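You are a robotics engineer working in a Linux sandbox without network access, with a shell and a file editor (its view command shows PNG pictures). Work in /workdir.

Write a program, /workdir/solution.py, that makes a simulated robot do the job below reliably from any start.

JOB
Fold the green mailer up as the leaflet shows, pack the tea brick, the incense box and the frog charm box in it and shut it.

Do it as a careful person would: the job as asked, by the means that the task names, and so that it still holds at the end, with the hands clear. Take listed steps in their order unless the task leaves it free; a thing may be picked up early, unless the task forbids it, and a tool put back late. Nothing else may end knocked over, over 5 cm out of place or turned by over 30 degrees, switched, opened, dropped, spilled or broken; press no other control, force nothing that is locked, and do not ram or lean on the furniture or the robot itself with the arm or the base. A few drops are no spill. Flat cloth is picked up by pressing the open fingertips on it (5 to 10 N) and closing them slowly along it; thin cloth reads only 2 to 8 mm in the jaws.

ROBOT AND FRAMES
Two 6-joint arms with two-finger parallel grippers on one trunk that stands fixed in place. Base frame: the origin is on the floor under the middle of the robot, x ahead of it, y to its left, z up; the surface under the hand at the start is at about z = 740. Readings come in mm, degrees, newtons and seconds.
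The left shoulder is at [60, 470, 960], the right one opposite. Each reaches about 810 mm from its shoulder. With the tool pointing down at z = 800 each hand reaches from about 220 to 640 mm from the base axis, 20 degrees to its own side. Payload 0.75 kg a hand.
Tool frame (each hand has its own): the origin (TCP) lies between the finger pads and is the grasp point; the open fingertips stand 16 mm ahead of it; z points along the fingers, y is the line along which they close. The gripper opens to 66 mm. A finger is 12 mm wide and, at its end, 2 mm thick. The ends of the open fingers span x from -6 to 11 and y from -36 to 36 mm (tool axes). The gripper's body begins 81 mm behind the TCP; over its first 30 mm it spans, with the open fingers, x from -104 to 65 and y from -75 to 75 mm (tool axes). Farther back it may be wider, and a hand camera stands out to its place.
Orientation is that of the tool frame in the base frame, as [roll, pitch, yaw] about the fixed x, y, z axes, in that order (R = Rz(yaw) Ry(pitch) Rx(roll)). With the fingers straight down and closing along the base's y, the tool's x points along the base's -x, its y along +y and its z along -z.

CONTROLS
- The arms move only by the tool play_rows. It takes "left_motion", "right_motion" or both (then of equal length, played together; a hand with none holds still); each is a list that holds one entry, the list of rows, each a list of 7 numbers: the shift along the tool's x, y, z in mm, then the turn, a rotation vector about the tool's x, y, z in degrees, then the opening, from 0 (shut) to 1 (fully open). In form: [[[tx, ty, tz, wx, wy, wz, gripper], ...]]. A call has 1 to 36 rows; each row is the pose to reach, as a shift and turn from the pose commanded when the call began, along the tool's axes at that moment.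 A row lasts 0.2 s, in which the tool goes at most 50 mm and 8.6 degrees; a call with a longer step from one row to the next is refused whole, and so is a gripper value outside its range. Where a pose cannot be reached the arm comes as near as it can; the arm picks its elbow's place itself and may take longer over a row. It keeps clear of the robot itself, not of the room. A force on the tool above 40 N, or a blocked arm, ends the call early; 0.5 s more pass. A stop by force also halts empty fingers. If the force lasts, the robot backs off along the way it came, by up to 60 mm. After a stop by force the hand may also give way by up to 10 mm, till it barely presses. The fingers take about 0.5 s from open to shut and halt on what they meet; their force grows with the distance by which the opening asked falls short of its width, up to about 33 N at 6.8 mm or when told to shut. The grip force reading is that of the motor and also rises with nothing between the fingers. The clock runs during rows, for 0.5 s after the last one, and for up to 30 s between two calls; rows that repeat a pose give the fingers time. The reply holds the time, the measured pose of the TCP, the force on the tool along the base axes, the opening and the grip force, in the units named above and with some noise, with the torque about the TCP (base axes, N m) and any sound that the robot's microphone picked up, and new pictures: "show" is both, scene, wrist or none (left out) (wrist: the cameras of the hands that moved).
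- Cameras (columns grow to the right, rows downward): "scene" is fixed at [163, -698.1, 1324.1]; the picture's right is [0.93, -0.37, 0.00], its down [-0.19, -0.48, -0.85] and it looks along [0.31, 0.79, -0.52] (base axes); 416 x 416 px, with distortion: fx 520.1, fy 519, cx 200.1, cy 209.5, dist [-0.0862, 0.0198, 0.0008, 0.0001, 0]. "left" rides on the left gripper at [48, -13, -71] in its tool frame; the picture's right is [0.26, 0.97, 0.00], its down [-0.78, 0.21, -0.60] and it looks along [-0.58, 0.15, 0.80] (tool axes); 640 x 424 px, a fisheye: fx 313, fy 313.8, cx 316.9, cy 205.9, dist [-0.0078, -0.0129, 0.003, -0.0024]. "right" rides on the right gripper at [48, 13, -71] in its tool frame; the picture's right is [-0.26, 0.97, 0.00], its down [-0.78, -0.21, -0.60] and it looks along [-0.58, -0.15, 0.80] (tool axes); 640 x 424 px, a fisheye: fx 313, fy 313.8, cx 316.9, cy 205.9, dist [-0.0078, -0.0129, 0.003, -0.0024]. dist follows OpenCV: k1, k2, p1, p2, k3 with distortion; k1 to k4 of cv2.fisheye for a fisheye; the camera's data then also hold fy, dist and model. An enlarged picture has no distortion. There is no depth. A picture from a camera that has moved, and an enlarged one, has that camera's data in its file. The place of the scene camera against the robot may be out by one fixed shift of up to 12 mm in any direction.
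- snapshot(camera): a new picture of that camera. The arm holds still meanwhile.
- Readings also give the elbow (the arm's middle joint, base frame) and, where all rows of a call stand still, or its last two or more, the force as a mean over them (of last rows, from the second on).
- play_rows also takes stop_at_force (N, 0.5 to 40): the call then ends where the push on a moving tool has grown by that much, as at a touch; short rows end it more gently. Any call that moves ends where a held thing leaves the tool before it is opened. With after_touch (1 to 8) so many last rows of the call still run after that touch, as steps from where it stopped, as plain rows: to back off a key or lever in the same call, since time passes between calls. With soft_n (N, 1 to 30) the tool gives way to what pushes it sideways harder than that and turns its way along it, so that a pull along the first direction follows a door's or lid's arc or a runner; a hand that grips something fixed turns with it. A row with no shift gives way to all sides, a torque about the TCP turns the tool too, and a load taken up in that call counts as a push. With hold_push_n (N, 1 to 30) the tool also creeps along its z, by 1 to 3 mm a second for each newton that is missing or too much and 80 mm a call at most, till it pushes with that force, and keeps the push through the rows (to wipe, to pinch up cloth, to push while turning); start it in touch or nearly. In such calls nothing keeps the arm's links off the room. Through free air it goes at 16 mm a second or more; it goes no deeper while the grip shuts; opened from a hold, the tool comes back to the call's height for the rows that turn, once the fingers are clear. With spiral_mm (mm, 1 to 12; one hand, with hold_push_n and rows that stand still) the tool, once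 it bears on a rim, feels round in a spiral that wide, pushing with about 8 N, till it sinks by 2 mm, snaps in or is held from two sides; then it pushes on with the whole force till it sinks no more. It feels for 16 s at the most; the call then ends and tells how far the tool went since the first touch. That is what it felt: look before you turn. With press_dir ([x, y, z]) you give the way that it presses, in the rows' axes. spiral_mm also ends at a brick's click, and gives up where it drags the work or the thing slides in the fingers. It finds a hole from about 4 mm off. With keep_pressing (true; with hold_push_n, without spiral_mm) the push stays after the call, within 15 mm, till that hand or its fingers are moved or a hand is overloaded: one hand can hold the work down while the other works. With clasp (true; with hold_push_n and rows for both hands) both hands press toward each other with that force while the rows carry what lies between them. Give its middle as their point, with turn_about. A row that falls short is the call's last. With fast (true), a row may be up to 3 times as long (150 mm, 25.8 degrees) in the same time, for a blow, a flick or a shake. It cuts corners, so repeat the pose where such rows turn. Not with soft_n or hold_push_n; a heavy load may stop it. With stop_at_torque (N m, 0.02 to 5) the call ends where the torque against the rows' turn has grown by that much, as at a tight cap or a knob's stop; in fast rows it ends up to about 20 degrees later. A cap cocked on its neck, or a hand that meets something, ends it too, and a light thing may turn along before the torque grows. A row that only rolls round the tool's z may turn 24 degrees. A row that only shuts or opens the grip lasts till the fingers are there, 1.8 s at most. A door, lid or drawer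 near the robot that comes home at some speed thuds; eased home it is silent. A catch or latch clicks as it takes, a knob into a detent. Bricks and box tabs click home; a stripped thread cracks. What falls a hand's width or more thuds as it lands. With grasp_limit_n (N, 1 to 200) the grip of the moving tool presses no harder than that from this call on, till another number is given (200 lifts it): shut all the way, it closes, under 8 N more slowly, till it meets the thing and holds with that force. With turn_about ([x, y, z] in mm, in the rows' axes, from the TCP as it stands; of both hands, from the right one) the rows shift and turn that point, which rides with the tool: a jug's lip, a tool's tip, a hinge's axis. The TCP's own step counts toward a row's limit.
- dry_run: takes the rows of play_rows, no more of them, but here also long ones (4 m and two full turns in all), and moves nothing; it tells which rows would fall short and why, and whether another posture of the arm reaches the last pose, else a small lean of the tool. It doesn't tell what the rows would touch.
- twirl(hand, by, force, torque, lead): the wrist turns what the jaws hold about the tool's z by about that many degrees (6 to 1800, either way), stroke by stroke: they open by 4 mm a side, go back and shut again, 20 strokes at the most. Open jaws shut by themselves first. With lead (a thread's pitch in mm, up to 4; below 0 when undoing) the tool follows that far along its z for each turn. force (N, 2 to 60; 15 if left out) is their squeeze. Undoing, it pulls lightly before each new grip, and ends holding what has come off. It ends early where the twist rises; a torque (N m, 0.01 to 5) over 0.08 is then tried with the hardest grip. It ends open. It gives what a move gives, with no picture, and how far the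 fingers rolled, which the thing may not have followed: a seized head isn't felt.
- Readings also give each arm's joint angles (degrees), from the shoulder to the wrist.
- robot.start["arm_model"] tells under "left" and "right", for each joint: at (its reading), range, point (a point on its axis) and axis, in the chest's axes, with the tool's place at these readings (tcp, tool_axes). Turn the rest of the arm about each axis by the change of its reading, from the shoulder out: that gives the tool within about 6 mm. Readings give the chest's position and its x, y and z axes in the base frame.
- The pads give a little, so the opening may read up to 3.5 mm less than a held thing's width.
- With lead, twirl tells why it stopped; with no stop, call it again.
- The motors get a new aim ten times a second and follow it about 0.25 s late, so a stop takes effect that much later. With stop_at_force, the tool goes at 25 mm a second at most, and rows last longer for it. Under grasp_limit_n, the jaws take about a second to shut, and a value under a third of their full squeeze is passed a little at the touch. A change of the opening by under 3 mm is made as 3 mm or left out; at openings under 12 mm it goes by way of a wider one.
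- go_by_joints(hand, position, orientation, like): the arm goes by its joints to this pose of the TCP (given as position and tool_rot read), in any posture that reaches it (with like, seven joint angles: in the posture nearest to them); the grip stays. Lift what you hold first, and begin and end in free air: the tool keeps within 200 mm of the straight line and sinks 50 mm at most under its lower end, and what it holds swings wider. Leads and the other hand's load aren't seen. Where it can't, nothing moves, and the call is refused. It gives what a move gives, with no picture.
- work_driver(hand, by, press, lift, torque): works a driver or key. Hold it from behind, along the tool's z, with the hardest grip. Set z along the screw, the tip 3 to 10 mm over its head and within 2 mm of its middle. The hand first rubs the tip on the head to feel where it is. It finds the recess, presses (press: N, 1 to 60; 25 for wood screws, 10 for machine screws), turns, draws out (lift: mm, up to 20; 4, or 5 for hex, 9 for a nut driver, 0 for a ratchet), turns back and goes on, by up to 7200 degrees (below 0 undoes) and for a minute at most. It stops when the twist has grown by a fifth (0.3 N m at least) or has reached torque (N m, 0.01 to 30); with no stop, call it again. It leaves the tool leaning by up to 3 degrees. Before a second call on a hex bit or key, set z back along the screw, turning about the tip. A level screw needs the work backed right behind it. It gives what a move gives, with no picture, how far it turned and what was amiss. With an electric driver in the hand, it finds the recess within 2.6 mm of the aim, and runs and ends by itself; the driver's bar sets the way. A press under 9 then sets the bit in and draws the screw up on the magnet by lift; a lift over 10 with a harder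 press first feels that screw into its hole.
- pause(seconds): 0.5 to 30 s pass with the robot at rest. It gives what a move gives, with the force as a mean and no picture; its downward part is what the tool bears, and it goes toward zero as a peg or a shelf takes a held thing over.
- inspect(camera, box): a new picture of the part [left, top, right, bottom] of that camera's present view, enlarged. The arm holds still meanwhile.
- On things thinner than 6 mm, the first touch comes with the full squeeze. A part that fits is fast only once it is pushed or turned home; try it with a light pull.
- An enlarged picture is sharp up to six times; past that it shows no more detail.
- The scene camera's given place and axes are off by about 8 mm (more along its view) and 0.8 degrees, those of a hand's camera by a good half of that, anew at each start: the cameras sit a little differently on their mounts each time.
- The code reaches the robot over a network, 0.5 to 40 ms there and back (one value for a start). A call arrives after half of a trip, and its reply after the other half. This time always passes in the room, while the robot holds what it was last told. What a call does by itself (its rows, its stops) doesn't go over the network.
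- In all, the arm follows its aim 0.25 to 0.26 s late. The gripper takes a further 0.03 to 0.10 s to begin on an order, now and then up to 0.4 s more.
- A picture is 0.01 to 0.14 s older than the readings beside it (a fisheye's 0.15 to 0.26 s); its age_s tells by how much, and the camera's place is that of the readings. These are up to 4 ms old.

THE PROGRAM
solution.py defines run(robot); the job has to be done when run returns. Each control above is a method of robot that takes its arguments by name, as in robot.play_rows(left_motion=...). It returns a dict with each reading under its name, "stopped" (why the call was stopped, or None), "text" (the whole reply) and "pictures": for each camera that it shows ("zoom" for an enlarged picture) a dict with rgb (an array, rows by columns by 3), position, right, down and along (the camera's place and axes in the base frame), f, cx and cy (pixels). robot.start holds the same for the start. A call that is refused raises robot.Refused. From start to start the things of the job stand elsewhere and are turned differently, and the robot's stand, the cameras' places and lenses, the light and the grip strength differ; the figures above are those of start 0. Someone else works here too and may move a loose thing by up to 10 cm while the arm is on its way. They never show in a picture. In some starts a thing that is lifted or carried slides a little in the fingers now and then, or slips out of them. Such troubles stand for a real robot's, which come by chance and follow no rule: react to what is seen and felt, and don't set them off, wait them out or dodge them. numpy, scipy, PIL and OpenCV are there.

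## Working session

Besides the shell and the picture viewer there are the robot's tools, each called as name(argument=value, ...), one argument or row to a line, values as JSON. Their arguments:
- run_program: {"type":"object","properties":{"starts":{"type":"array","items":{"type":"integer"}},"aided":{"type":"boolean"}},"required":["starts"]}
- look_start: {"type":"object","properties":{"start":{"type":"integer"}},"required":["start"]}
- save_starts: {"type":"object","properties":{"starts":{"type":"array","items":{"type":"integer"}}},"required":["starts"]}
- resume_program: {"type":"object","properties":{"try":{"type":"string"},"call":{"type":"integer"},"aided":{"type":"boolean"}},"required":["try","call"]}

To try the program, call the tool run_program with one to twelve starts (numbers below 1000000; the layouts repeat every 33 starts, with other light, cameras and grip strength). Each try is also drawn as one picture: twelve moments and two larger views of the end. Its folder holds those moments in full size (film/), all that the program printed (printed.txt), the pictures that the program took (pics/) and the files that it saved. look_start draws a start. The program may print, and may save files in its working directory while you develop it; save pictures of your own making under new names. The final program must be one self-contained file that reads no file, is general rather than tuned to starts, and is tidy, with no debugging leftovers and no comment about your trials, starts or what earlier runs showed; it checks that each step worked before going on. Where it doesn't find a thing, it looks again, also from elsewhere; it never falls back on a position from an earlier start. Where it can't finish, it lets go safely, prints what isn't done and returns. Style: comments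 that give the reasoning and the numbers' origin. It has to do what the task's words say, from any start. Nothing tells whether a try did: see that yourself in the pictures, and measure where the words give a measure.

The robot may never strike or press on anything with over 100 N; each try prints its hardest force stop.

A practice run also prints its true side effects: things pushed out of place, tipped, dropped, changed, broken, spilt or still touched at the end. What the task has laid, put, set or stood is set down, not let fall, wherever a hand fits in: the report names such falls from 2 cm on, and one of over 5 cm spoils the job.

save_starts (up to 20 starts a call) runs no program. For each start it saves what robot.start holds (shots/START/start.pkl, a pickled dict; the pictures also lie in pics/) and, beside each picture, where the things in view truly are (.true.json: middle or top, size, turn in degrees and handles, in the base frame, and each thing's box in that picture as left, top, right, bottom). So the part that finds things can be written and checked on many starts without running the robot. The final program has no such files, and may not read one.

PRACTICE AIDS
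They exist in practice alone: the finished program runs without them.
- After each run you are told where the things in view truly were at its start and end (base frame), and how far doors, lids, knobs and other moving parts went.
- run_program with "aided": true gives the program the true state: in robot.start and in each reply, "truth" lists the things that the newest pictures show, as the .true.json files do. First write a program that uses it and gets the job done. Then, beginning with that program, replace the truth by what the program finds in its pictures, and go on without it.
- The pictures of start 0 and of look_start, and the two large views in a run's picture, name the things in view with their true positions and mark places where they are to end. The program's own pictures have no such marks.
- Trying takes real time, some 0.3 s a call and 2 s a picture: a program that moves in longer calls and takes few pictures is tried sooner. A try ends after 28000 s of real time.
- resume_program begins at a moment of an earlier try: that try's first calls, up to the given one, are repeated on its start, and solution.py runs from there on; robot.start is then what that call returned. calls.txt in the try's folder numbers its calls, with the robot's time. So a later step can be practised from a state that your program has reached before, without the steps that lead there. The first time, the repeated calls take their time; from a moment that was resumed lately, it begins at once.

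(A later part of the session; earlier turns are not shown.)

resume_program(
  try="088_start19",
  call=377,
  aided=true,
)

```text
start 19: the program ran to its end; ended at 1198 s after 58 calls; force stops 0; side effects: none; picture: runs/090_start19/film.png
truly, at the start (base frame, mm): green mailer middle [334.0, 112.0, 741.0], turned -82.0 degrees; tea brick middle [537.0, 318.0, 748.0], turned 61.0 degrees; green mailer inside top [338.0, 112.0, 743.0], turned -82.0 degrees; incense box middle [431.0, -199.0, 748.0], turned 112.0 degrees; frog charm box middle [615.0, -218.0, 748.0], turned 35.0 degrees; green mailer left back ear middle [400.0, 230.0, 741.0], turned to 0.0 degrees (shut 90.0, open 0.0); green mailer back wall middle [417.0, 124.0, 741.0], turned to -0.0 degrees (shut 90.0, open 0.0); green mailer left outer wall middle [316.0, 232.0, 741.0], turned to -0.0 degrees (shut 90.0, open 0.0); green mailer right inner wall middle [362.0, -81.0, 741.0], turned to -0.0 degrees (shut 90.0, open 0.0); green mailer left wall top middle [311.0, 269.0, 741.0], turned to -0.0 degrees (shut 90.0, open 0.0); green mailer left lid wing middle [484.0, 236.0, 741.0], turned to 0.0 degrees (shut 90.0, open 0.0); green mailer right wall top middle [357.0, -46.0, 741.0], turned to -0.0 degrees (shut 90.0, open 0.0); green mailer lid middle [499.0, 136.0, 741.0], turned to -0.0 degrees (shut 90.0, open 0.0); green mailer left inner wall middle [306.0, 304.0, 741.0], turned to -0.0 degrees (shut 90.0, open 0.0); green mailer left front ear middle [237.0, 206.0, 741.0], turned to -0.0 degrees (shut 90.0, open 0.0); green mailer right outer wall middle [351.0, -9.0, 741.0], turned to -0.0 degrees (shut 90.0, open 0.0)
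truly, at the end (base frame, mm): green mailer middle [402.0, 1.0, 741.0], turned -91.0 degrees; tea brick middle [537.0, 318.0, 748.0], turned 61.0 degrees; green mailer inside top [406.0, 1.0, 743.0], turned -91.0 degrees; incense box middle [503.0, -266.0, 748.0], turned 180.0 degrees; frog charm box middle [615.0, -218.0, 748.0], turned 35.0 degrees; green mailer right lid wing middle [453.0, -101.0, 857.0], turned to 1.4 degrees (shut 90.0, open 0.0); green mailer left lid wing middle [457.0, 102.0, 857.0], turned to 0.1 degrees (shut 90.0, open 0.0); green mailer left wall top middle [404.0, 86.0, 808.0], turned to 93.9 degrees (shut 90.0, open 0.0); green mailer right inner wall middle [399.0, -194.0, 742.0], turned to 0.1 degrees (shut 90.0, open 0.0); green mailer tuck flap middle [451.0, 0.0, 936.0], turned to 8.1 degrees (shut 90.0, open 0.0); green mailer right wall top middle [400.0, -158.0, 742.0], turned to -0.1 degrees (shut 90.0, open 0.0); green mailer right front ear middle [373.0, -82.0, 773.0], turned to 93.1 degrees (shut 90.0, open 0.0); green mailer left outer wall middle [404.0, 90.0, 775.0], turned to 89.6 degrees (shut 90.0, open 0.0); green mailer right back ear middle [430.0, -85.0, 774.0], turned to 89.4 degrees (shut 90.0, open 0.0); green mailer left inner wall middle [404.0, 82.0, 775.0], turned to 85.4 degrees (shut 90.0, open 0.0); green mailer right outer wall middle [400.0, -121.0, 742.0], turned to 0.2 degrees (shut 90.0, open 0.0)
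truly, parts that move: green mailer left back ear turns from 90 (shut) to 0 (open) degrees: 0 at the start, -32.2 to 169.3 on the way, 89.4 at the end; green mailer back wall turns from 90 (shut) to 0 (open) degrees: -0 at the start, -0 to 150.1 on the way, 88.6 at the end; green mailer left outer wall turns from 90 (shut) to 0 (open) degrees: -0 at the start, -0 to 91.1 on the way, 89.6 at the end; green mailer right inner wall turns from 90 (shut) to 0 (open) degrees: -0 at the start, -0 to 0.2 on the way, 0.1 at the end; green mailer left wall top turns from 90 (shut) to 0 (open) degrees: -0 at the start, -0.7 to 93.9 on the way, 93.9 at the end; green mailer left lid wing turns from 90 (shut) to 0 (open) degrees: 0 at the start, -0.1 to 0.1 on the way, 0.1 at the end; green mailer right wall top turns from 90 (shut) to 0 (open) degrees: -0 at the start, -0.2 to 0.6 on the way, -0.1 at the end; green mailer lid turns from 90 (shut) to 0 (open) degrees: -0 at the start, -0 to 6.5 on the way, 1 at the end
END 435 1197.7
```

```bash
cd /workdir; ls runs | tail -3; grep -v 'choose\|press \[' runs/089_start25/trace.txt | cut -c1-170; echo; grep -v 'choose\|press \[' runs/090_start19/trace.txt | cut -c1-170
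```

```text
088_start8
089_start25
090_start19
384 # roll 1 stage 0 0 m 400 1 -0 front=69 back=84 tuck=5 FE+=92 BE+=91 S+=32 FE-=93 BE-=90
395    front held at -44 207 224 miss 0.4 -0.8 0.2 F 1 -0 1 gap 63.8 | oF 0 1 13 | m 391.7 -1.4 -1.8 0.0 front=92 back=83 I+=31
400    stood at -21 103 79 miss 6.9 0.1 8.6 F 3 2 4 gap 10.4 | oF -1 -1 13 | m 391.6 -1.4 -1.7 1.0 S+=84 T+=5 I+=42
402    cracked at -25 92 79 miss 3.2 -9.0 9.1 F 3 13 8 gap 12.2 | oF -1 -14 13 | m 391.6 -1.2 -1.7 1.0 FE+=115 BE+=97 S+=91 T+=22 I+=35
404    rolled at -3 88 70 miss 6.8 6.5 16.7 F -9 17 22 gap 21.2 | oF -1 -6 16 | m 395.0 -6.0 -3.8 0.0 FE+=103 BE+=93 T+=62 I+=31
405 ! ['stopped in row 7 (left hand): the force on the tool passed its limit at 41 N (the readings are from after the stop); the commanded pose is now the measured one']
407 TROUBLE Trouble('a move was cut short: stopped in row 7 (left hand): the force on the tool passed its limit at 41 N (the readings are from after the stop); the comman

380 # roll 1 stage 0 0 m 400 -2 -1 front=69 back=86 tuck=8 FE+=93 BE+=89 S+=33 FE-=93 BE-=90
391    front held at -37 207 243 miss 0.1 0.1 0.1 F 1 1 0 gap 63.6 | oF 1 4 10 | m 401.3 2.3 -0.8 0.0 front=91 back=84 I+=35
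396    stood at -24 103 79 miss 3.7 -0.0 8.7 F -2 6 0 gap 10.1 | oF -0 1 12 | m 400.6 2.0 -1.0 1.0 S+=85 T+=3 I+=42
398    cracked at -27 90 76 miss 0.7 -11.3 6.3 F 7 4 10 gap 12.0 | oF 0 -11 11 | m 400.6 2.4 -0.9 0.0 FE+=116 BE+=99 S+=91 T+=53 I+=37
400    rolled at -13 83 49 miss -2.3 2.1 -3.7 F -1 -1 2 gap 21.8 | oF -0 2 12 | m 401.4 1.0 -1.0 0.0 FE+=89 BE+=89 S+=89 T+=88 I+=68
401 ! ['stopped in row 25 (left hand): the held thing left the tool; the commanded pose is now the measured one']
405    over at -1 82 19 miss 1.0 -2.2 6.0 F -2 3 1 gap 14.6 | oF -1 -2 13 | m 402.4 0.0 -1.4 0.0 T+=69 I+=109
407 ! ['heard: click']
408    down at -0 84 15 miss 1.6 -1.4 1.3 F 6 -6 15 gap 8.9 | oF -1 -1 12 | m 402.6 -0.4 -1.7 0.0 back=88 T+=81 I+=99
421    12 at -1 82 71 miss -0.5 -1.3 1.2 F 0 -1 8 gap 0.0 | oF -1 -2 12 | m 402.4 0.8 -1.0 0.0 I+=97
423    21 at -1 82 70 miss -0.7 -1.4 -0.2 F -0 -0 16 gap 0.0 | oF -1 -1 12 | m 402.4 0.8 -1.0 0.0 T+=93 I+=86
435 # rolled 1 stage 0 0 m 398 -2 -1 
```

```bash
cd /workdir; ls runs/089_start25/pics runs/090_start19/pics | head -60; cat dev/v.sh dev/ds.py
```

```text
runs/089_start25/pics:
434_zoom.json
434_zoom.png
435_left.json
435_left.png
436_zoom.json
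436_zoom.png
441_left.json
441_left.png
442_right.json
442_right.png
448_left.json
448_left.png
453_zoom.json
453_zoom.png
455_zoom.json
455_zoom.png
457_zoom.json
457_zoom.png

runs/090_start19/pics:
429_zoom.json
429_zoom.png
430_left.json
430_left.png
431_zoom.json
431_zoom.png
432_zoom.json
432_zoom.png
437_left.json
437_left.png
438_right.json
438_right.png
444_left.json
444_left.png
449_zoom.json
449_zoom.png
451_zoom.json
451_zoom.png
453_zoom.json
453_zoom.png
458_zoom.json
458_zoom.png
461_zoom.json
461_zoom.png
468_left.json
468_left.png
475_zoom.json
475_zoom.png
477_zoom.json
477_zoom.png
488_left.json
488_left.png
489_right.json
489_right.png
#!/bin/bash
# v.sh cols width pattern : sheet of the newest run's saved views
d=$(ls -d /workdir/runs/* | tail -1); [ -n "$RUN" ] && d=$(ls -d /workdir/runs/$RUN*|tail -1); cols=$1; w=$2; shift 2
f=""; for p in "$@"; do f="$f $(ls $d/$p)"; done
python3 /workdir/dev/sheet.py $cols $w $f
# dataset helpers: exec'd after the solution's source
import pickle,glob,sys,os,time
src=''.join(open(f).read() for f in sorted(glob.glob('/workdir/src/[a-s]_*.py')))+open('/workdir/src/z_dev.py').read()
open('/workdir/tmp/all_ds.py','w').write(src)
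exec(compile(src,'/workdir/tmp/all_ds.py','exec'))
def sheet(ims,cols,width,path='/workdir/tmp/s.png'):
    ims=[cv2.resize(im,(width,int(width*im.shape[0]/im.shape[1])),interpolation=cv2.INTER_AREA) for im in ims]
    h=max(im.shape[0] for im in ims); out=np.zeros((h*-(-len(ims)//cols),width*cols,3),np.uint8)
    for k,im in enumerate(ims): out[k//cols*h:k//cols*h+im.shape[0],k%cols*width:(k%cols+1)*width]=im
    Image.fromarray(out).save(path)
def label(im,text):
    im=np.ascontiguousarray(im).copy(); cv2.putText(im,text,(4,22),0,.7,(255,255,0),2); return im
```

```bash
cd /workdir; python3 dev/sheet.py 3 440 runs/089_start25/pics/45[357]_zoom.png runs/090_start19/pics/449_zoom.png runs/090_start19/pics/45[13]_zoom.png; ls tmp/*.png | head
```

```text
tmp/blank.png
tmp/leaf.png
tmp/s.png
tmp/sc0.png
tmp/sc1.png
tmp/sc2.png
```

View /workdir/tmp/s.png

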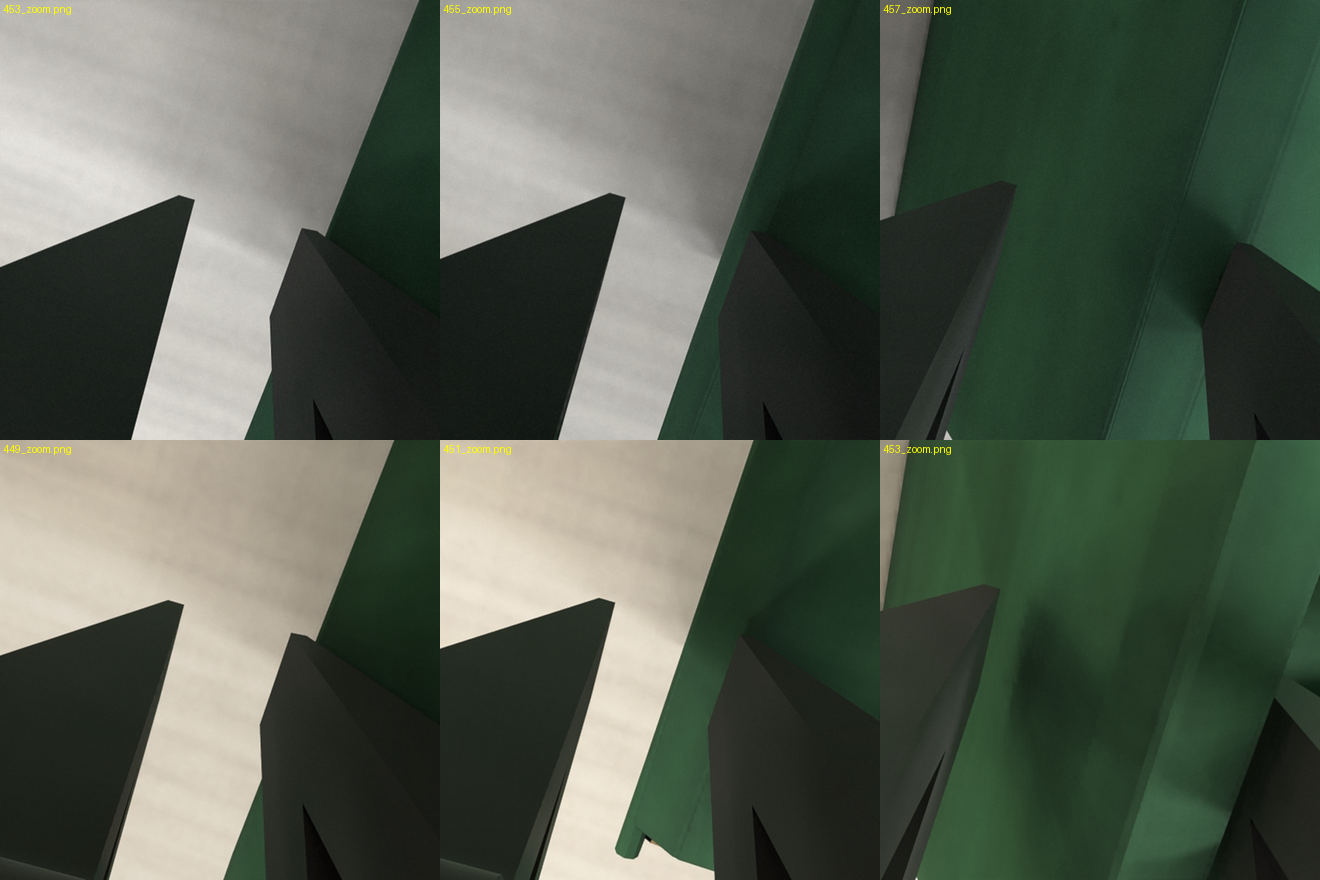

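```bash
cd /workdir; cat dev/sides.sh; for d in runs/088_*; do echo $d; grep -E ' (stood|rolled|over|down) at|click' $d/trace.txt | sed 's/| oF[^|]*|/|/; s/[FB]E[+-]=[0-9]* //g; s/front=[0-9]* //; s/back=[0-9]* //' | cut -c1-125 | head -11; done
```

```text
#!/bin/bash
for d in /workdir/runs/$1_start*; do s=$(basename $d); echo "= $s"; W=170 /workdir/dev/tr.sh $s | sed -n '/mark fold_ears/,/mark make_sides/p' | grep -E "stood|rolled|over|  down at|click|TROUBLE|stage 2|limit" | sed -E 's/\| oF[^|]*\|//; s/ miss/ m/; s/ at / /; s/ m [-0-9.]+ [-0-9.]+ [-0-9.]+ [0-9.]+ / /; s/TROUBLE Trouble/TR/; s/(FE|BE|W)[-+]=(8[7-9]|9[0-3]|-?[0-9])\b//g' | tr -s ' ' | cut -c1-${W:-110} | head -${H:-16}; done
runs/088_start12
443    stood at -11 96 74 miss 0.6 1.4 -0.3 F 0 3 1 gap 27.5 | m 396.4 -10.0 -1.0 0.0 S+=90 T+=11 I+=46
445    rolled at -14 83 51 miss -3.2 2.2 -2.5 F -4 -0 0 gap 21.1 | m 396.4 -9.6 -1.1 0.0 S+=88 T+=79 I+=71
450    over at 0 84 17 miss 2.6 -0.4 4.1 F 2 -1 1 gap 13.0 | m 398.4 -11.0 -2.2 0.0 S+=90 T+=70 I+=108
453    down at -2 86 8 miss -0.4 0.6 -5.9 F 4 -6 11 gap 9.0 | m 397.8 -10.6 -1.9 0.0 I+=112
456    down at -4 86 8 miss -1.9 1.3 -6.4 F 5 -6 22 gap 8.4 | m 397.2 -10.0 -1.2 0.0 
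469    stood at -8 79 76 miss 4.3 -4.6 14.8 F -3 -0 13 gap 18.0 | m 399.6 -11.8 -2.9 0.0 S+=49 T+=49 I+=70
471    rolled at -7 82 72 miss 4.5 -0.6 13.5 F -1 -2 15 gap 18.5 | m 399.6 -11.8 -2.9 0.0 S+=47 T+=41 I+=80
500    stood at -13 84 69 miss -0.8 1.1 -1.2 F -0 -0 -0 gap 18.3 | m 406.3 -15.0 -3.6 0.0 S+=87 T+=44 I+=69
502    rolled at -15 89 48 miss -3.6 6.5 -9.8 F -3 -2 1 gap 19.6 | m 405.0 -14.0 -3.3 0.0 S+=90 T+=68 I+=105
504    over at -0 84 16 miss 1.8 -0.5 3.5 F 0 2 1 gap 13.2 | m 405.8 -14.8 -3.9 0.0 I+=108
507    down at -4 85 7 miss -2.2 0.3 -6.6 F 3 -4 11 gap 9.0 | m 405.0 -14.4 -3.1 0.0 T+=70 I+=110
runs/088_start19
393    stood at -12 95 75 miss -0.1 0.7 0.5 F -1 3 1 gap 28.8 | m 401.4 2.0 -1.0 0.0 S+=90 T+=9 I+=50
395    rolled at -14 83 49 miss -3.0 2.1 -4.2 F -1 -2 2 gap 20.9 | m 401.4 2.0 -1.0 0.0 S+=88 T+=72 I+=83
397    over at -2 83 16 miss 0.7 -1.7 3.1 F 2 -2 2 gap 14.9 | m 401.8 1.2 -1.2 0.0 T+=70 I+=105
400    down at -1 84 14 miss 0.7 -0.6 0.2 F 5 -5 16 gap 8.9 | m 402.2 1.0 -1.2 0.0 S+=90 T+=68 I+=112
403    down at -1 85 14 miss 0.6 -0.5 -0.1 F 3 -3 23 gap 8.4 | m 402.2 1.0 -1.2 0.0 
416    stood at -7 78 76 miss 4.6 -5.2 15.0 F -2 1 12 gap 17.5 | m 405.2 -2.4 -3.1 0.0 S+=55 T+=48 I+=69
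418    rolled at -7 79 73 miss 4.2 -2.9 14.5 F -4 2 16 gap 17.8 | m 405.2 -2.0 -3.2 0.0 S+=53
446    stood at -12 84 71 miss 0.2 0.1 1.0 F 1 0 1 gap 16.1 | m 405.6 -5.0 -2.2 0.0 S+=88
448    rolled at -15 88 49 miss -3.7 5.5 -8.9 F -3 -3 -0 gap 18.5 | m 404.4 -3.0 -2.4 0.0 T+=65 I+=107
450    over at -1 83 15 miss 1.7 -1.0 2.7 F -1 1 0 gap 14.2 | m 405.2 -4.6 -3.1 0.0 S+=90 I+=113
453    down at -1 84 14 miss 1.1 -0.7 0.3 F 5 -6 14 gap 8.9 | m 405.0 -5.0 -3.3 0.0 I+=116
runs/088_start21
456    stood at -12 95 75 miss -0.6 0.3 -0.2 F -1 3 -0 gap 28.1 | m 401.6 6.2 2.2 0.0 S+=90 T+=32
458    rolled at -13 83 51 miss -2.0 1.7 -2.6 F -3 0 2 gap 21.8 | m 401.6 6.2 2.2 0.0 T+=97 I+=51
463    over at -0 83 19 miss 2.2 -1.8 6.0 F 2 -2 0 gap 15.6 | m 402.4 5.2 1.7 0.0 T+=71 I+=104
465 ! ['heard: click']
466    down at -3 85 8 miss -1.4 0.5 -6.5 F 5 -7 10 gap 9.2 | m 402.2 5.2 2.0 0.0 T+=81 I+=99
550    stood at -10 98 75 miss 1.8 3.0 0.2 F 1 4 2 gap 28.9 | m 402.4 5.6 2.9 0.0 S-=90 T-=14 I-=49
552    rolled at -14 85 47 miss -3.5 3.8 -6.5 F -3 -1 2 gap 21.2 | m 402.1 5.4 3.1 0.0 S-=89 T-=41 I-=115
557    over at 1 85 17 miss 3.0 0.4 4.3 F 2 -1 1 gap 14.6 | m 403.1 6.4 3.9 0.0 T-=52 I-=122
560    down at -4 87 6 miss -1.7 2.4 -8.4 F 4 -6 10 gap 9.0 | m 402.9 6.0 3.2 0.0 T-=61 I-=119
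563    down at -5 88 5 miss -3.3 3.2 -9.0 F 3 -6 20 gap 8.7 | m 402.4 5.1 2.9 0.0 
575    stood at -8 77 76 miss 3.9 -6.2 15.5 F 0 -1 14 gap 17.7 | m 405.8 9.2 5.4 0.0 S-=53 T-=41 I-=78
runs/088_start25
398    stood at -12 96 75 miss -0.0 1.0 0.3 F -1 2 2 gap 29.0 | m 391.6 -1.0 -1.6 0.0 S+=90 T+=9 I+=42
400    rolled at -13 84 50 miss -2.6 2.5 -2.9 F -4 -0 2 gap 22.0 | m 391.6 -0.8 -1.7 0.0 S+=88 T+=59 I+=98
402    over at -1 83 14 miss 1.2 -1.3 1.7 F -1 0 -0 gap 14.8 | m 392.2 -1.4 -1.9 0.0 S+=90 T+=56 I+=120
405    down at -3 83 11 miss -0.7 -1.6 -3.2 F 4 -6 12 gap 8.7 | m 392.2 -1.4 -1.9 0.0 T+=61 I+=119
408    down at -4 84 10 miss -1.9 -1.0 -4.1 F 2 -4 20 gap 8.4 | m 391.8 -0.8 -1.2 0.0 
421    stood at -7 78 76 miss 4.6 -5.6 15.3 F -3 1 11 gap 17.7 | m 392.4 -1.8 -1.7 0.0 T+=40 I+=78
423    rolled at -7 82 73 miss 4.8 -1.1 14.8 F -3 2 16 gap 17.4 | m 392.2 -1.8 -1.9 0.0 S+=50 T+=36 I+=83
449    stood at -11 83 74 miss 1.0 -0.7 3.0 F -1 1 4 gap 17.7 | m 392.4 -3.2 -2.2 0.0 S+=87
451    rolled at -12 87 54 miss -0.6 4.1 -3.2 F -0 -4 2 gap 18.6 | m 390.6 -2.2 -2.2 0.0 S+=90 T+=55 I+=115
453    over at -1 82 15 miss 1.7 -2.1 2.5 F 3 -5 0 gap 13.9 | m 391.2 -3.0 -2.6 0.0 I+=121
456    down at -3 84 10 miss -0.7 -1.4 -3.6 F 5 -7 12 gap 8.7 | m 390.6 -3.0 -2.2 0.0 T+=61 I+=119
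runs/088_start31
415    stood at -12 98 73 miss 0.3 2.8 -1.4 F -3 6 2 gap 28.6 | m 393.8 1.0 0.0 0.0 S+=91 T+=18 I+=40
417    rolled at -14 83 48 miss -3.6 2.1 -4.9 F -0 -1 1 gap 23.5 | m 393.8 1.2 0.0 0.0 S+=89 T+=94 I+=57
422    over at 0 83 18 miss 2.6 -1.3 5.7 F 3 -2 5 gap 13.6 | m 395.8 -0.2 -0.7 0.0 T+=69 I+=107
424 ! ['heard: click']
425    down at -1 85 12 miss 0.9 -0.1 -1.7 F 4 -4 14 gap 9.2 | m 395.6 -0.4 -0.3 0.0 T+=82 I+=98
510    stood at -12 98 74 miss -0.2 3.3 -1.0 F -4 7 1 gap 28.6 | m 394.4 1.5 0.9 0.0 S-=90 T-=15 I-=46
512    rolled at -15 84 47 miss -4.5 3.0 -6.3 F -5 0 -1 gap 21.8 | m 394.1 1.0 1.2 0.0 T-=97 I-=59
514    over at 0 83 18 miss 2.7 -1.7 5.2 F 1 -1 4 gap 15.0 | m 395.6 3.0 2.2 0.0 T-=71 I-=104
516 ! ['heard: click']
517    down at -0 84 14 miss 2.0 -0.5 -0.2 F 6 -6 14 gap 9.2 | m 395.9 3.3 2.5 0.0 T-=81 I-=99
556    over at 8 19 83 miss -0.4 0.9 -1.8 F -1 3 -2 gap 45.6 | m 394.7 1.7 1.8 tea 7 18 87 0/0 inc 92 -312 8 -46/0 fro 125 -2
runs/088_start4
runs/088_start5
380    stood at -11 96 74 miss 0.5 1.5 -0.6 F 1 3 1 gap 28.6 | m 390.2 -1.6 0.7 0.0 S+=90 T+=10 I+=44
382    rolled at -14 83 49 miss -3.6 1.9 -4.1 F -3 -1 2 gap 22.9 | m 390.4 -1.4 0.3 0.0 S+=88 T+=78 I+=75
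387    over at 0 83 17 miss 2.6 -1.5 4.3 F 1 -1 -0 gap 14.4 | m 391.2 -1.8 0.5 0.0 T+=70 I+=106
390    down at 0 84 15 miss 2.2 -0.7 0.7 F 5 -7 15 gap 8.7 | m 391.4 -2.4 0.3 0.0 S+=90 T+=72 I+=108
393    down at -1 85 14 miss 1.4 -0.5 -0.3 F 2 -3 18 gap 8.4 | m 390.8 -2.2 0.7 0.0 T+=76 I+=104
405 ! ['heard: click']
488    stood at -11 96 75 miss 0.5 1.7 -0.0 F -1 3 1 gap 29.2 | m 387.9 0.4 0.7 0.0 S-=90 T-=9 I-=45
490    rolled at -14 84 48 miss -3.8 3.1 -4.8 F -1 1 2 gap 22.6 | m 387.9 0.4 0.7 0.0 T-=33 I-=120
495    over at -1 84 16 miss 1.3 -0.8 3.7 F -1 0 0 gap 14.8 | m 388.9 1.0 1.2 0.0 T-=52 I-=123
498    down at -3 86 8 miss -0.8 1.1 -5.9 F 4 -6 11 gap 8.8 | m 388.9 1.5 1.3 0.0 T-=61 I-=119
501    down at -4 86 8 miss -2.5 1.4 -6.3 F 4 -4 20 gap 8.4 | m 387.9 0.9 0.8 0.0 
runs/088_start8
411    stood at -11 97 73 miss 0.5 2.6 -1.3 F -2 5 2 gap 29.6 | m 396.8 1.8 0.7 0.0 S+=91 T+=14 I+=44
413    rolled at -14 85 47 miss -3.6 4.2 -6.6 F -2 -1 0 gap 23.1 | m 396.8 2.0 0.8 0.0 S+=89 T+=93 I+=61
418    over at 1 86 17 miss 3.0 1.1 4.4 F 0 2 0 gap 12.8 | m 398.6 0.6 0.3 0.0 T+=70 I+=108
420 ! ['heard: click']
421    down at -1 86 11 miss 1.3 1.2 -2.8 F 6 -5 13 gap 9.0 | m 398.8 0.0 0.0 0.0 T+=81 I+=99
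506    stood at -13 96 74 miss -1.4 1.2 -0.9 F -1 5 1 gap 29.1 | m 396.9 -0.1 -0.6 0.0 S-=90 T-=17 I-=36
508    rolled at -13 84 49 miss -2.6 2.5 -3.9 F -4 1 2 gap 23.5 | m 396.9 -0.4 -0.5 0.0 T-=97 I-=51
510    over at 0 82 19 miss 2.5 -2.4 6.0 F 2 -3 4 gap 15.5 | m 397.6 0.6 0.3 0.0 T-=72 I-=102
512 ! ['heard: click']
513    down at 1 84 17 miss 2.6 -1.1 2.9 F 7 -8 15 gap 8.8 | m 398.1 1.1 0.6 0.0 T-=80 I-=100
553    over at 8 18 81 miss -0.1 0.2 -3.5 F 3 -4 -0 gap 45.6 | m 396.7 -1.1 -0.1 tea 7 16 86 -1/0 inc 97 -296 8 -89/0 fro 168
```

```bash
cd /workdir/src; python3 - <<'E'
s=open('g_fold.py').read()
old=s[s.index("        over = [vec(90, 25, 35, 7.5"):s.index("        down = through(over[-1]")]
new='''        over = [vec(88, 8, 33, 14, 20, 18, 1), vec(90, 30, 38, 15, 26, 14, 3), vec(90, 52, 42, 16, 26, 8, 3),
                vec(90, 70, 46, 17, 26, 1.5, 3), vec(90, 95, 57, 19, 24, 1.5, 3)]
'''
s=s.replace(old,new)
s=s.replace("through(vec(90, 20, 22, -11, -15, 18, 0), vec(88, 18, 32, 2, 10, 18, 0), *over), down","through(crack[1] * (1, 1, 1, 1, 1, 1, 0), vec(82, 5, 35, -3, 0, 18, 0), *over), down")
open('g_fold.py','w').write(s)
E
ST="088_start25@382 088_start19@377 088_start5@471 088_start21@536" ./mk.sh t3.py 2>/dev/null; ./mk.sh t3.py; V=0 python3 dry.py t3.py | tail -3; ST="088_start25@382 088_start19@377 088_start5@471 088_start21@536" ./mk.sh t3.py 2>/dev/null
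```

```text
layout 22 ok cpu 1 sim 118 calls 37
```

resume_program(
  try="088_start25",
  call=382,
  aided=true,
)

```text
start 25: the program ran to its end; ended at 1157 s after 39 calls; force stops 0; side effects: post box front is still touched; picture: runs/091_start25/film.png
truly, at the start (base frame, mm): green mailer middle [298.0, 32.0, 741.0], turned -69.0 degrees; tea brick middle [406.0, 322.0, 748.0], turned -40.0 degrees; green mailer inside top [302.0, 33.0, 743.0], turned -69.0 degrees; incense box middle [542.0, -233.0, 748.0], turned 124.0 degrees; frog charm box middle [325.0, -260.0, 748.0], turned 68.0 degrees; green mailer right wall top middle [355.0, -116.0, 741.0], turned to -0.0 degrees (shut 90.0, open 0.0); green mailer right inner wall middle [368.0, -150.0, 741.0], turned to -0.0 degrees (shut 90.0, open 0.0); green mailer right outer wall middle [342.0, -82.0, 741.0], turned to -0.0 degrees (shut 90.0, open 0.0); green mailer right front ear middle [260.0, -98.0, 741.0], turned to -0.0 degrees (shut 90.0, open 0.0); green mailer right back ear middle [414.0, -38.0, 741.0], turned to 0.0 degrees (shut 90.0, open 0.0); green mailer left outer wall middle [254.0, 145.0, 741.0], turned to -0.0 degrees (shut 90.0, open 0.0); green mailer left front ear middle [182.0, 102.0, 741.0], turned to -0.0 degrees (shut 90.0, open 0.0); green mailer front wall middle [220.0, 1.0, 741.0], turned to 0.0 degrees (shut 90.0, open 0.0); green mailer left wall top middle [240.0, 180.0, 741.0], turned to -0.0 degrees (shut 90.0, open 0.0); green mailer left back ear middle [336.0, 161.0, 741.0], turned to 0.0 degrees (shut 90.0, open 0.0); green mailer back wall middle [376.0, 62.0, 741.0], turned to -0.0 degrees (shut 90.0, open 0.0)
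truly, at the end (base frame, mm): green mailer middle [391.0, 0.0, 742.0], turned -91.0 degrees; tea brick middle [287.0, 328.0, 748.0], turned -90.0 degrees; green mailer inside top [395.0, 0.0, 743.0], turned -91.0 degrees; incense box middle [542.0, -233.0, 748.0], turned 124.0 degrees; frog charm box middle [481.0, -310.0, 748.0], turned -1.0 degrees; green mailer front wall middle [342.0, 1.0, 775.0], turned to 91.6 degrees (shut 90.0, open 0.0); green mailer right front ear middle [362.0, -83.0, 773.0], turned to 93.1 degrees (shut 90.0, open 0.0); green mailer right back ear middle [423.0, -86.0, 776.0], turned to 89.7 degrees (shut 90.0, open 0.0); green mailer right outer wall middle [389.0, -122.0, 742.0], turned to 0.3 degrees (shut 90.0, open 0.0); green mailer back wall middle [447.0, -1.0, 775.0], turned to 81.6 degrees (shut 90.0, open 0.0); green mailer left front ear middle [366.0, 85.0, 773.0], turned to 89.4 degrees (shut 90.0, open 0.0); green mailer lid middle [458.0, -2.0, 856.0], turned to 0.8 degrees (shut 90.0, open 0.0); green mailer right lid wing middle [456.0, -103.0, 856.0], turned to 1.4 degrees (shut 90.0, open 0.0); green mailer right wall top middle [388.0, -159.0, 742.0], turned to -0.2 degrees (shut 90.0, open 0.0); green mailer left inner wall middle [393.0, 100.0, 813.0], turned to 67.1 degrees (shut 90.0, open 0.0); green mailer left back ear middle [426.0, 85.0, 776.0], turned to 87.4 degrees (shut 90.0, open 0.0)
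truly, parts that move: green mailer right wall top turns from 90 (shut) to 0 (open) degrees: -0 at the start, -0.2 to -0 on the way, -0.2 at the end; green mailer right inner wall turns from 90 (shut) to 0 (open) degrees: -0 at the start, -0 to 0.1 on the way, 0.1 at the end; green mailer right outer wall turns from 90 (shut) to 0 (open) degrees: -0 at the start, -0 to 0.5 on the way, 0.3 at the end; green mailer right front ear turns from 90 (shut) to 0 (open) degrees: -0 at the start, -0 to 93.2 on the way, 93.1 at the end; green mailer right back ear turns from 90 (shut) to 0 (open) degrees: 0 at the start, 0 to 89.8 on the way, 89.7 at the end; green mailer left outer wall turns from 90 (shut) to 0 (open) degrees: -0 at the start, -0 to 91.1 on the way, 51.2 at the end; green mailer left front ear turns from 90 (shut) to 0 (open) degrees: -0 at the start, -0 to 114.3 on the way, 89.4 at the end; green mailer front wall turns from 90 (shut) to 0 (open) degrees: 0 at the start, 0 to 92.7 on the way, 91.6 at the end
END 421 1156.9
```

```bash
cd /workdir; d=$(ls -d runs/* | tail -1); grep -v 'choose\|press \[' $d/trace.txt | cut -c1-170
```

```text
384 # roll 1 stage 0 0 m 400 1 -0 front=69 back=84 tuck=5 FE+=92 BE+=91 S+=32 FE-=93 BE-=90
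395    front held at -44 207 223 miss 0.2 -0.8 -0.1 F 1 -0 -1 gap 63.8 | oF 0 2 11 | m 391.7 -0.7 -1.8 0.0 front=92 back=82 I+=31
400    stood at -23 104 79 miss 5.4 1.2 8.5 F -2 6 2 gap 10.4 | oF -1 0 12 | m 391.6 -1.0 -1.6 1.0 S+=83 T+=5 I+=43
402    cracked at -28 88 77 miss 0.2 -12.7 7.0 F 7 3 10 gap 11.9 | oF 0 -14 14 | m 391.6 -0.8 -1.7 0.0 FE+=114 BE+=96 S+=91 T+=53 I+=35
404    rolled at -10 82 46 miss -0.6 1.3 -1.4 F -3 -1 -1 gap 23.5 | oF 0 -1 14 | m 391.6 -0.6 -1.7 0.0 FE+=92 BE+=89 S+=88 T+=71 I+=86
406    over at 0 82 16 miss 2.1 -2.4 3.1 F 3 -4 1 gap 13.3 | oF -0 -1 12 | m 392.2 -1.2 -1.9 0.0 FE+=90 S+=90 T+=69 I+=108
409    down at -1 83 11 miss 0.6 -1.5 -2.6 F 5 -6 12 gap 9.0 | oF 0 1 11 | m 392.4 -1.4 -1.7 0.0 T+=66 I+=114
412    down at -3 84 10 miss -0.6 -1.0 -3.5 F 1 -2 16 gap 8.4 | oF -1 1 12 | m 391.8 -1.0 -1.2 0.0 
421 # rolled 1 stage 0 0 m 396 2 -1 BE+=87 S+=51 T+=38 I+=67
```

```bash
cd /workdir/src; python3 - <<'E'
s=open('g_fold.py').read()
old=s[s.index("        over = [vec(88, 8, 33, 14"):s.index("        down = through(over[-1]")]
new='''        over = [vec(88, 8, 33, 12, 20, 18, 1), vec(90, 30, 38, 12, 26, 14, 3), vec(90, 55, 42, 13, 26, 8, 3),
                vec(90, 72, 48, 14, 26, 1.5, 3), vec(90, 85, 62, 16, 24, 1.5, 2)]
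'''
s=s.replace(old,new)
s=s.replace("down = through(over[-1], vec(90, 80, 75, 59, -5, 1.5, 0)","down = through(vec(90, 85, 65, 25, 20, 1.5, 0), vec(90, 80, 75, 59, -5, 1.5, 0)")
s=s.replace("""        self.peek('rolled')
""","""        self.peek('rolled')
        iron = finger_at(vec(-10, SIDE + CARD / 2, 45), over[-1].axes, -Y, .29).moved(grip=0)
        self.go(arm, iron, iron, iron, *(iron.moved(-.3 * force * UP, push=-force * UP) for force in (8, 14, 20, 20)), grasp_limit_n=14)
        self.peek('ironed')
        self.go(arm, iron.moved(-6 * UP), *[down[0]] * 2, grasp_limit_n=200)
        self.peek('eased')
""")
open('g_fold.py','w').write(s)
s=open('z_dev.py').read()
s=s.replace("'cracked','rolled',","'cracked','rolled','ironed','eased',")
open('z_dev.py','w').write(s)
E
./mk.sh t3.py; V=0 python3 dry.py t3.py | tail -3; ST="088_start25@382 088_start19@377 088_start5@471 088_start21@536" ./mk.sh t3.py 2>/dev/null
```

```text
layout 22 ok cpu 1 sim 122 calls 39
```

resume_program(
  try="088_start25",
  call=382,
  aided=true,
)

```text
start 25: the program ran to its end; ended at 1160 s after 43 calls; force stops 0; side effects: post box front is still touched; picture: runs/092_start25/film.png
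truly, at the start (base frame, mm): green mailer middle [298.0, 32.0, 741.0], turned -69.0 degrees; tea brick middle [406.0, 322.0, 748.0], turned -40.0 degrees; green mailer inside top [302.0, 33.0, 743.0], turned -69.0 degrees; incense box middle [542.0, -233.0, 748.0], turned 124.0 degrees; frog charm box middle [325.0, -260.0, 748.0], turned 68.0 degrees; green mailer right wall top middle [355.0, -116.0, 741.0], turned to -0.0 degrees (shut 90.0, open 0.0); green mailer right inner wall middle [368.0, -150.0, 741.0], turned to -0.0 degrees (shut 90.0, open 0.0); green mailer right outer wall middle [342.0, -82.0, 741.0], turned to -0.0 degrees (shut 90.0, open 0.0); green mailer right front ear middle [260.0, -98.0, 741.0], turned to -0.0 degrees (shut 90.0, open 0.0); green mailer right back ear middle [414.0, -38.0, 741.0], turned to 0.0 degrees (shut 90.0, open 0.0); green mailer left outer wall middle [254.0, 145.0, 741.0], turned to -0.0 degrees (shut 90.0, open 0.0); green mailer left front ear middle [182.0, 102.0, 741.0], turned to -0.0 degrees (shut 90.0, open 0.0); green mailer front wall middle [220.0, 1.0, 741.0], turned to 0.0 degrees (shut 90.0, open 0.0); green mailer left wall top middle [240.0, 180.0, 741.0], turned to -0.0 degrees (shut 90.0, open 0.0); green mailer left back ear middle [336.0, 161.0, 741.0], turned to 0.0 degrees (shut 90.0, open 0.0); green mailer back wall middle [376.0, 62.0, 741.0], turned to -0.0 degrees (shut 90.0, open 0.0)
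truly, at the end (base frame, mm): green mailer middle [391.0, -1.0, 742.0], turned -91.0 degrees; tea brick middle [287.0, 328.0, 748.0], turned -90.0 degrees; green mailer inside top [395.0, -1.0, 743.0], turned -91.0 degrees; incense box middle [542.0, -233.0, 748.0], turned 124.0 degrees; frog charm box middle [481.0, -310.0, 748.0], turned -1.0 degrees; green mailer front wall middle [342.0, 0.0, 775.0], turned to 91.6 degrees (shut 90.0, open 0.0); green mailer right front ear middle [362.0, -84.0, 773.0], turned to 93.1 degrees (shut 90.0, open 0.0); green mailer right back ear middle [422.0, -87.0, 776.0], turned to 89.7 degrees (shut 90.0, open 0.0); green mailer right outer wall middle [389.0, -123.0, 742.0], turned to 0.3 degrees (shut 90.0, open 0.0); green mailer back wall middle [446.0, -2.0, 775.0], turned to 82.2 degrees (shut 90.0, open 0.0); green mailer lid middle [457.0, -3.0, 856.0], turned to 0.9 degrees (shut 90.0, open 0.0); green mailer left front ear middle [366.0, 85.0, 773.0], turned to 89.4 degrees (shut 90.0, open 0.0); green mailer right lid wing middle [454.0, -104.0, 856.0], turned to 1.4 degrees (shut 90.0, open 0.0); green mailer right wall top middle [388.0, -160.0, 742.0], turned to -0.2 degrees (shut 90.0, open 0.0); green mailer left inner wall middle [394.0, 99.0, 812.0], turned to 66.7 degrees (shut 90.0, open 0.0); green mailer left back ear middle [426.0, 84.0, 776.0], turned to 87.5 degrees (shut 90.0, open 0.0)
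truly, parts that move: green mailer right wall top turns from 90 (shut) to 0 (open) degrees: -0 at the start, -0.2 to -0 on the way, -0.2 at the end; green mailer right inner wall turns from 90 (shut) to 0 (open) degrees: -0 at the start, -0 to 0.1 on the way, 0.1 at the end; green mailer right outer wall turns from 90 (shut) to 0 (open) degrees: -0 at the start, -0 to 0.5 on the way, 0.3 at the end; green mailer right front ear turns from 90 (shut) to 0 (open) degrees: -0 at the start, -0 to 93.2 on the way, 93.1 at the end; green mailer right back ear turns from 90 (shut) to 0 (open) degrees: 0 at the start, 0 to 89.8 on the way, 89.7 at the end; green mailer left outer wall turns from 90 (shut) to 0 (open) degrees: -0 at the start, -0 to 91.1 on the way, 51.1 at the end; green mailer left front ear turns from 90 (shut) to 0 (open) degrees: -0 at the start, -0 to 116.1 on the way, 89.4 at the end; green mailer front wall turns from 90 (shut) to 0 (open) degrees: 0 at the start, 0 to 92.7 on the way, 91.6 at the end
END 425 1160.4
```

```bash
cd /workdir; d=$(ls -d runs/* | tail -1); grep -v 'choose\|press \[' $d/trace.txt | cut -c1-170
```

```text
384 # roll 1 stage 0 0 m 400 1 -0 front=69 back=84 tuck=5 FE+=92 BE+=91 S+=32 FE-=93 BE-=90
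395    front held at -44 207 223 miss 0.3 -0.8 -0.1 F 1 -0 -1 gap 63.8 | oF 1 1 12 | m 391.4 -1.4 -1.7 0.0 front=92 back=82 I+=31
400    stood at -22 104 79 miss 5.8 1.1 8.7 F -2 5 3 gap 10.4 | oF 0 -0 13 | m 391.4 -1.4 -1.7 1.0 S+=83 T+=5 I+=42
402    cracked at -26 89 77 miss 1.8 -11.5 7.7 F 6 6 10 gap 12.8 | oF -1 -13 13 | m 391.4 -1.4 -1.7 1.0 FE+=116 BE+=97 S+=91 T+=47 I+=34
404    rolled at -10 81 53 miss -0.5 -0.1 1.1 F -1 -1 3 gap 22.6 | oF 0 -1 14 | m 391.4 -1.4 -1.7 0.0 FE+=92 BE+=89 S+=88 T+=73 I+=70
406    ironed at -8 81 46 miss 2.0 -0.2 3.4 F 0 1 22 gap 17.1 | oF 0 1 11 | m 391.8 -1.6 -1.9 0.0 FE+=89 T+=75 I+=92
408    eased at -8 77 42 miss -0.5 -0.6 2.0 F 0 -1 1 gap 28.4 | oF 0 0 13 | m 391.8 -1.6 -1.9 0.0 T+=66 I+=82
410    over at -0 81 16 miss 1.6 -3.1 3.7 F 1 -2 -0 gap 14.8 | oF 0 1 13 | m 392.4 -2.0 -2.2 0.0 S+=90 T+=70 I+=105
413    down at -4 83 7 miss -1.6 -1.6 -6.7 F 5 -9 9 gap 9.0 | oF -1 1 12 | m 392.0 -2.0 -2.0 0.0 T+=68 I+=112
416    down at -5 84 7 miss -2.9 -0.9 -6.8 F 2 -5 18 gap 8.7 | oF 0 4 9 | m 391.4 -1.4 -1.6 0.0 
425 # rolled 1 stage 0 0 m 396 1 -1 S+=51 T+=41 I+=67
```

```bash
cd /workdir/src; python3 - <<'E'
s=open('g_fold.py').read()
a=s.index("    def roll_strokes(self):"); b=s.index("        self.go(arm, *down, speed=4)")
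new='''    def on_inner_wall(self, side, top, inner, reach, lean, clear, force):
        """The inner finger's tip on the inner wall, `reach` from its crease, and the outer one `clear` of the side wall."""
        shape = list(zip(SIDE_CREASES, (side, top, inner)))
        point = self.spot(('inner', 1), vec(np.interp(reach, (8, 59), (-12, -2)), INNER + reach, -1), shape)
        across = self.spot(('side', 1), vec(0, TOP, -clear), shape) - point
        gap = max(across @ vec(0, cos(lean), -sin(lean)), across[1] / cos(lean))
        push = force * self.placed(('inner', 1), shape)[0] @ vec(0, sin(20), cos(20))
        return finger_at(point, turn(-6 * Y) @ upright(180, 0, lean), Y, np.clip(gap / 66, 0, 1), push)

    def on_top_fold(self, side, top, depth, lean, force, slant):
        """The shut hand's flank, `depth` from the tip, on the fold over the side wall. It pushes down along that
        wall, or by `slant` further inward."""
        fold = self.spot(('top', 1), vec(-18, INNER, 0), zip(SIDE_CREASES, (side, top)))
        tip = fold - depth * vec(0, sin(lean), cos(lean)) + (1.5 + max(depth, 0) / 2) * vec(0, cos(lean), -sin(lean))
        return Pose(tip, turn(-6 * Y) @ upright(180, 0, lean), 0, -force * vec(0, cos(side - slant), sin(side - slant)))

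    def crease_stroke(self):
        """Of the two creases over a side wall, the one that gives first takes most of the bend, but the tab goes home
        only if both have been square. So the flank of the hand bears on the very fold between them: across the
        upright wall to crack the first crease, then along the leaning wall to iron it over."""
        side, top, inner = (self.fold(name) for name in SIDE_CREASES)
        iron = [(72, 68, 16, -25, 22, 8), (44, 98, 16, -25, 22, 0), (44, 98, 16, -25, 22, 0), (46, 60, 16, -25, 0, 0)]
        if top > 30:
            rise, iron = [self.on_top_fold(side - 5, top, 16, -25, 0, 0)], [(side, top, 16, -25, 0, 0), (side, 85, 16, -25, 22, 0), *iron[1:]]
        else:
            rise = through(self.on_inner_wall, (side - 5, top, inner, 8, 15, 0, 0), (72, 3, 42, 5, 12, 0, 0))
            rise = [pose.moved(grip=0) for pose in rise] + through(self.on_top_fold, (72, 3, 0, 12, 0, 0), (76, 3, 18, 12, 0, 0),
                                                                   (90, 3, 18, 0, 2, 70))
            iron = [(90, 3, 18, 0, 2, 70), (90, 22, 17, -10, 19, 70), (90, 45, 16, -25, 20, 45), *iron]
        iron = through(self.on_top_fold, *iron)
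        return [rise[0].moved(vec(0, 42, 75)), rise[0].moved(42 * Y), *rise], iron + [iron[-1].moved(vec(0, 25, 15)), iron[-1].moved(vec(0, 25, 60))]

    def roll_stroke(self):
        """The inner finger rolls the inner wall over while the outer one comes in behind the side wall; then both go
        down. The tab scrapes over the floor, and would jam there unless the finger is low on the wall."""
        inner = self.fold(('inner', 1))
        rolled = [(90, 88, max(inner, 62), 22, 24, 1.5, 1), (90, 80, max(inner, 75), 59, -5, 1.5, 0), (90, 70, 108, 59, -5, -3, 0)]
        if inner < 50:
            over = through(self.on_inner_wall, (45, 45, 33, 16, 20, 16, 0), (72, 56, 40, 16, 26, 14, 2), (85, 68, 45, 18, 26, 8, 2),
                           (90, 80, 52, 20, 26, 1.5, 2), rolled[0])
            return [over[0].moved(vec(0, 20, 40)), over[0].moved(vec(0, 10, 5)), *over], through(self.on_inner_wall, *rolled)
        # An inner wall that has been rolled before lies on the ears, so the outer finger does the lifting, with the hand
        # lying over so far that the inner finger stays above it.
        over = [finger_at(vec(-12, SIDE + 2 + out, height), turn(-6 * Y) @ upright(201, 0, 33), -Y)
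                for out, height in ((62, 95), (62, 38), (38, 38), (20, 42), (0, 48))]
        over += through(self.on_inner_wall, (90, 50, inner, 22, 26, 1.5, 0), rolled[0])
        return over, through(self.on_inner_wall, *rolled)

    def roll_side(self):
        """Rolls the inner wall over, squeezes it to the side wall and presses both down till the tab clicks."""
        arm = self.own
        if self.fold(*SIDE_CREASES[1:]) < 165:
            self.locked.discard(self.side)
        if not self.other.push.any() or self.aim(self.other).at[2] < 30:
            self.hands_off()
            self.locate()
            stroke = sum(self.crease_stroke() + self.roll_stroke(), [])
            self.hold_front(self.sweep(arm, stroke + [stroke[-1].moved(90 * UP, grip=.5)]), force=14)
        (rise, iron), (over, down), holder = self.crease_stroke(), self.roll_stroke(), self.aim(self.other)
        self.approach(arm, rise + iron + over + down)
        self.go(arm, *rise, speed=10)
        self.peek('stood')
        ks = [k for k, p in enumerate(iron) if p.push.any()]
        for part, tag in ((iron[:9], 'cracked'), (iron[9:ks[-1] - 5], 'ironed'), (iron[ks[-1] - 5:], 'eased')):
            if part:
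                self.go_both(part, [holder.moved(push=holder.push - .75 * pose.push[1] * Y) for pose in part], speed=25)
                self.peek(tag)
        self.go(arm, *over[:2])
        self.go(arm, *over[2:], speed=6)
        self.peek('rolled')
'''
s=s[:a]+new+s[b:]
open('g_fold.py','w').write(s)
s=open('e_move.py').read()
s=s.replace('''class Hands:
''','''def through(pose_for, *keys):
    """Poses for numbers that go from key to key, by 6 at the most at a time."""
    keys = np.array(keys, float)
    between = [a + k * (b - a) for a, b in zip(keys, keys[1:]) for k in steps(0, 1, 6 / max(*np.abs(b - a), 6))]
    return [pose_for(*numbers) for numbers in (keys[0], *between)]


class Hands:
''',1)
open('e_move.py','w').write(s)
E
./mk.sh t3.py; V=0 python3 dry.py t3.py | tail -3; ST="088_start25@382 088_start19@377 088_start5@471 088_start21@536" ./mk.sh t3.py 2>/dev/null
```

```text
layout 22 ok cpu 1 sim 131 calls 41
```

resume_program(
  try="088_start25",
  call=382,
  aided=true,
)

```text
start 25: the program ran to its end; ended at 1214 s after 63 calls; force stops 0; side effects: none; picture: runs/093_start25/film.png
truly, at the start (base frame, mm): green mailer middle [298.0, 32.0, 741.0], turned -69.0 degrees; tea brick middle [406.0, 322.0, 748.0], turned -40.0 degrees; green mailer inside top [302.0, 33.0, 743.0], turned -69.0 degrees; incense box middle [542.0, -233.0, 748.0], turned 124.0 degrees; frog charm box middle [325.0, -260.0, 748.0], turned 68.0 degrees; green mailer right wall top middle [355.0, -116.0, 741.0], turned to -0.0 degrees (shut 90.0, open 0.0); green mailer right inner wall middle [368.0, -150.0, 741.0], turned to -0.0 degrees (shut 90.0, open 0.0); green mailer right outer wall middle [342.0, -82.0, 741.0], turned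 to -0.0 degrees (shut 90.0, open 0.0); green mailer right front ear middle [260.0, -98.0, 741.0], turned to -0.0 degrees (shut 90.0, open 0.0); green mailer right back ear middle [414.0, -38.0, 741.0], turned to 0.0 degrees (shut 90.0, open 0.0); green mailer left outer wall middle [254.0, 145.0, 741.0], turned to -0.0 degrees (shut 90.0, open 0.0); green mailer left front ear middle [182.0, 102.0, 741.0], turned to -0.0 degrees (shut 90.0, open 0.0); green mailer front wall middle [220.0, 1.0, 741.0], turned to 0.0 degrees (shut 90.0, open 0.0); green mailer left wall top middle [240.0, 180.0, 741.0], turned to -0.0 degrees (shut 90.0, open 0.0); green mailer left back ear middle [336.0, 161.0, 741.0], turned to 0.0 degrees (shut 90.0, open 0.0); green mailer back wall middle [376.0, 62.0, 741.0], turned to -0.0 degrees (shut 90.0, open 0.0)
truly, at the end (base frame, mm): green mailer middle [393.0, -2.0, 741.0], turned -91.0 degrees; tea brick middle [287.0, 328.0, 748.0], turned -90.0 degrees; green mailer inside top [397.0, -3.0, 743.0], turned -91.0 degrees; incense box middle [542.0, -233.0, 748.0], turned 124.0 degrees; frog charm box middle [481.0, -310.0, 748.0], turned -1.0 degrees; green mailer right lid wing middle [443.0, -105.0, 857.0], turned to 1.4 degrees (shut 90.0, open 0.0); green mailer left lid wing middle [448.0, 98.0, 857.0], turned to 0.1 degrees (shut 90.0, open 0.0); green mailer left wall top middle [395.0, 83.0, 808.0], turned to 94.2 degrees (shut 90.0, open 0.0); green mailer right inner wall middle [389.0, -197.0, 746.0], turned to 0.1 degrees (shut 90.0, open 0.0); green mailer tuck flap middle [444.0, -4.0, 936.0], turned to 5.4 degrees (shut 90.0, open 0.0); green mailer left outer wall middle [396.0, 86.0, 775.0], turned to 89.6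 degrees (shut 90.0, open 0.0); green mailer right wall top middle [389.0, -161.0, 745.0], turned to -0.2 degrees (shut 90.0, open 0.0); green mailer left inner wall middle [395.0, 79.0, 775.0], turned to 85.2 degrees (shut 90.0, open 0.0); green mailer right front ear middle [364.0, -85.0, 773.0], turned to 92.9 degrees (shut 90.0, open 0.0); green mailer left back ear middle [425.0, 82.0, 774.0], turned to 89.4 degrees (shut 90.0, open 0.0); green mailer right back ear middle [420.0, -88.0, 774.0], turned to 89.6 degrees (shut 90.0, open 0.0)
truly, parts that move: green mailer right wall top turns from 90 (shut) to 0 (open) degrees: -0 at the start, -0.2 to -0 on the way, -0.2 at the end; green mailer right inner wall turns from 90 (shut) to 0 (open) degrees: -0 at the start, -0 to 0.1 on the way, 0.1 at the end; green mailer right outer wall turns from 90 (shut) to 0 (open) degrees: -0 at the start, -0 to 16.2 on the way, 2.6 at the end; green mailer right front ear turns from 90 (shut) to 0 (open) degrees: -0 at the start, -0 to 93.2 on the way, 92.9 at the end; green mailer right back ear turns from 90 (shut) to 0 (open) degrees: 0 at the start, 0 to 89.8 on the way, 89.6 at the end; green mailer left outer wall turns from 90 (shut) to 0 (open) degrees: -0 at the start, -0 to 91 on the way, 89.6 at the end; green mailer left front ear turns from 90 (shut) to 0 (open) degrees: -0 at the start, -0 to 111.7 on the way, 89.4 at the end; green mailer front wall turns from 90 (shut) to 0 (open) degrees: 0 at the start, 0 to 92.4 on the way, 91.1 at the end
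END 445 1213.5
```

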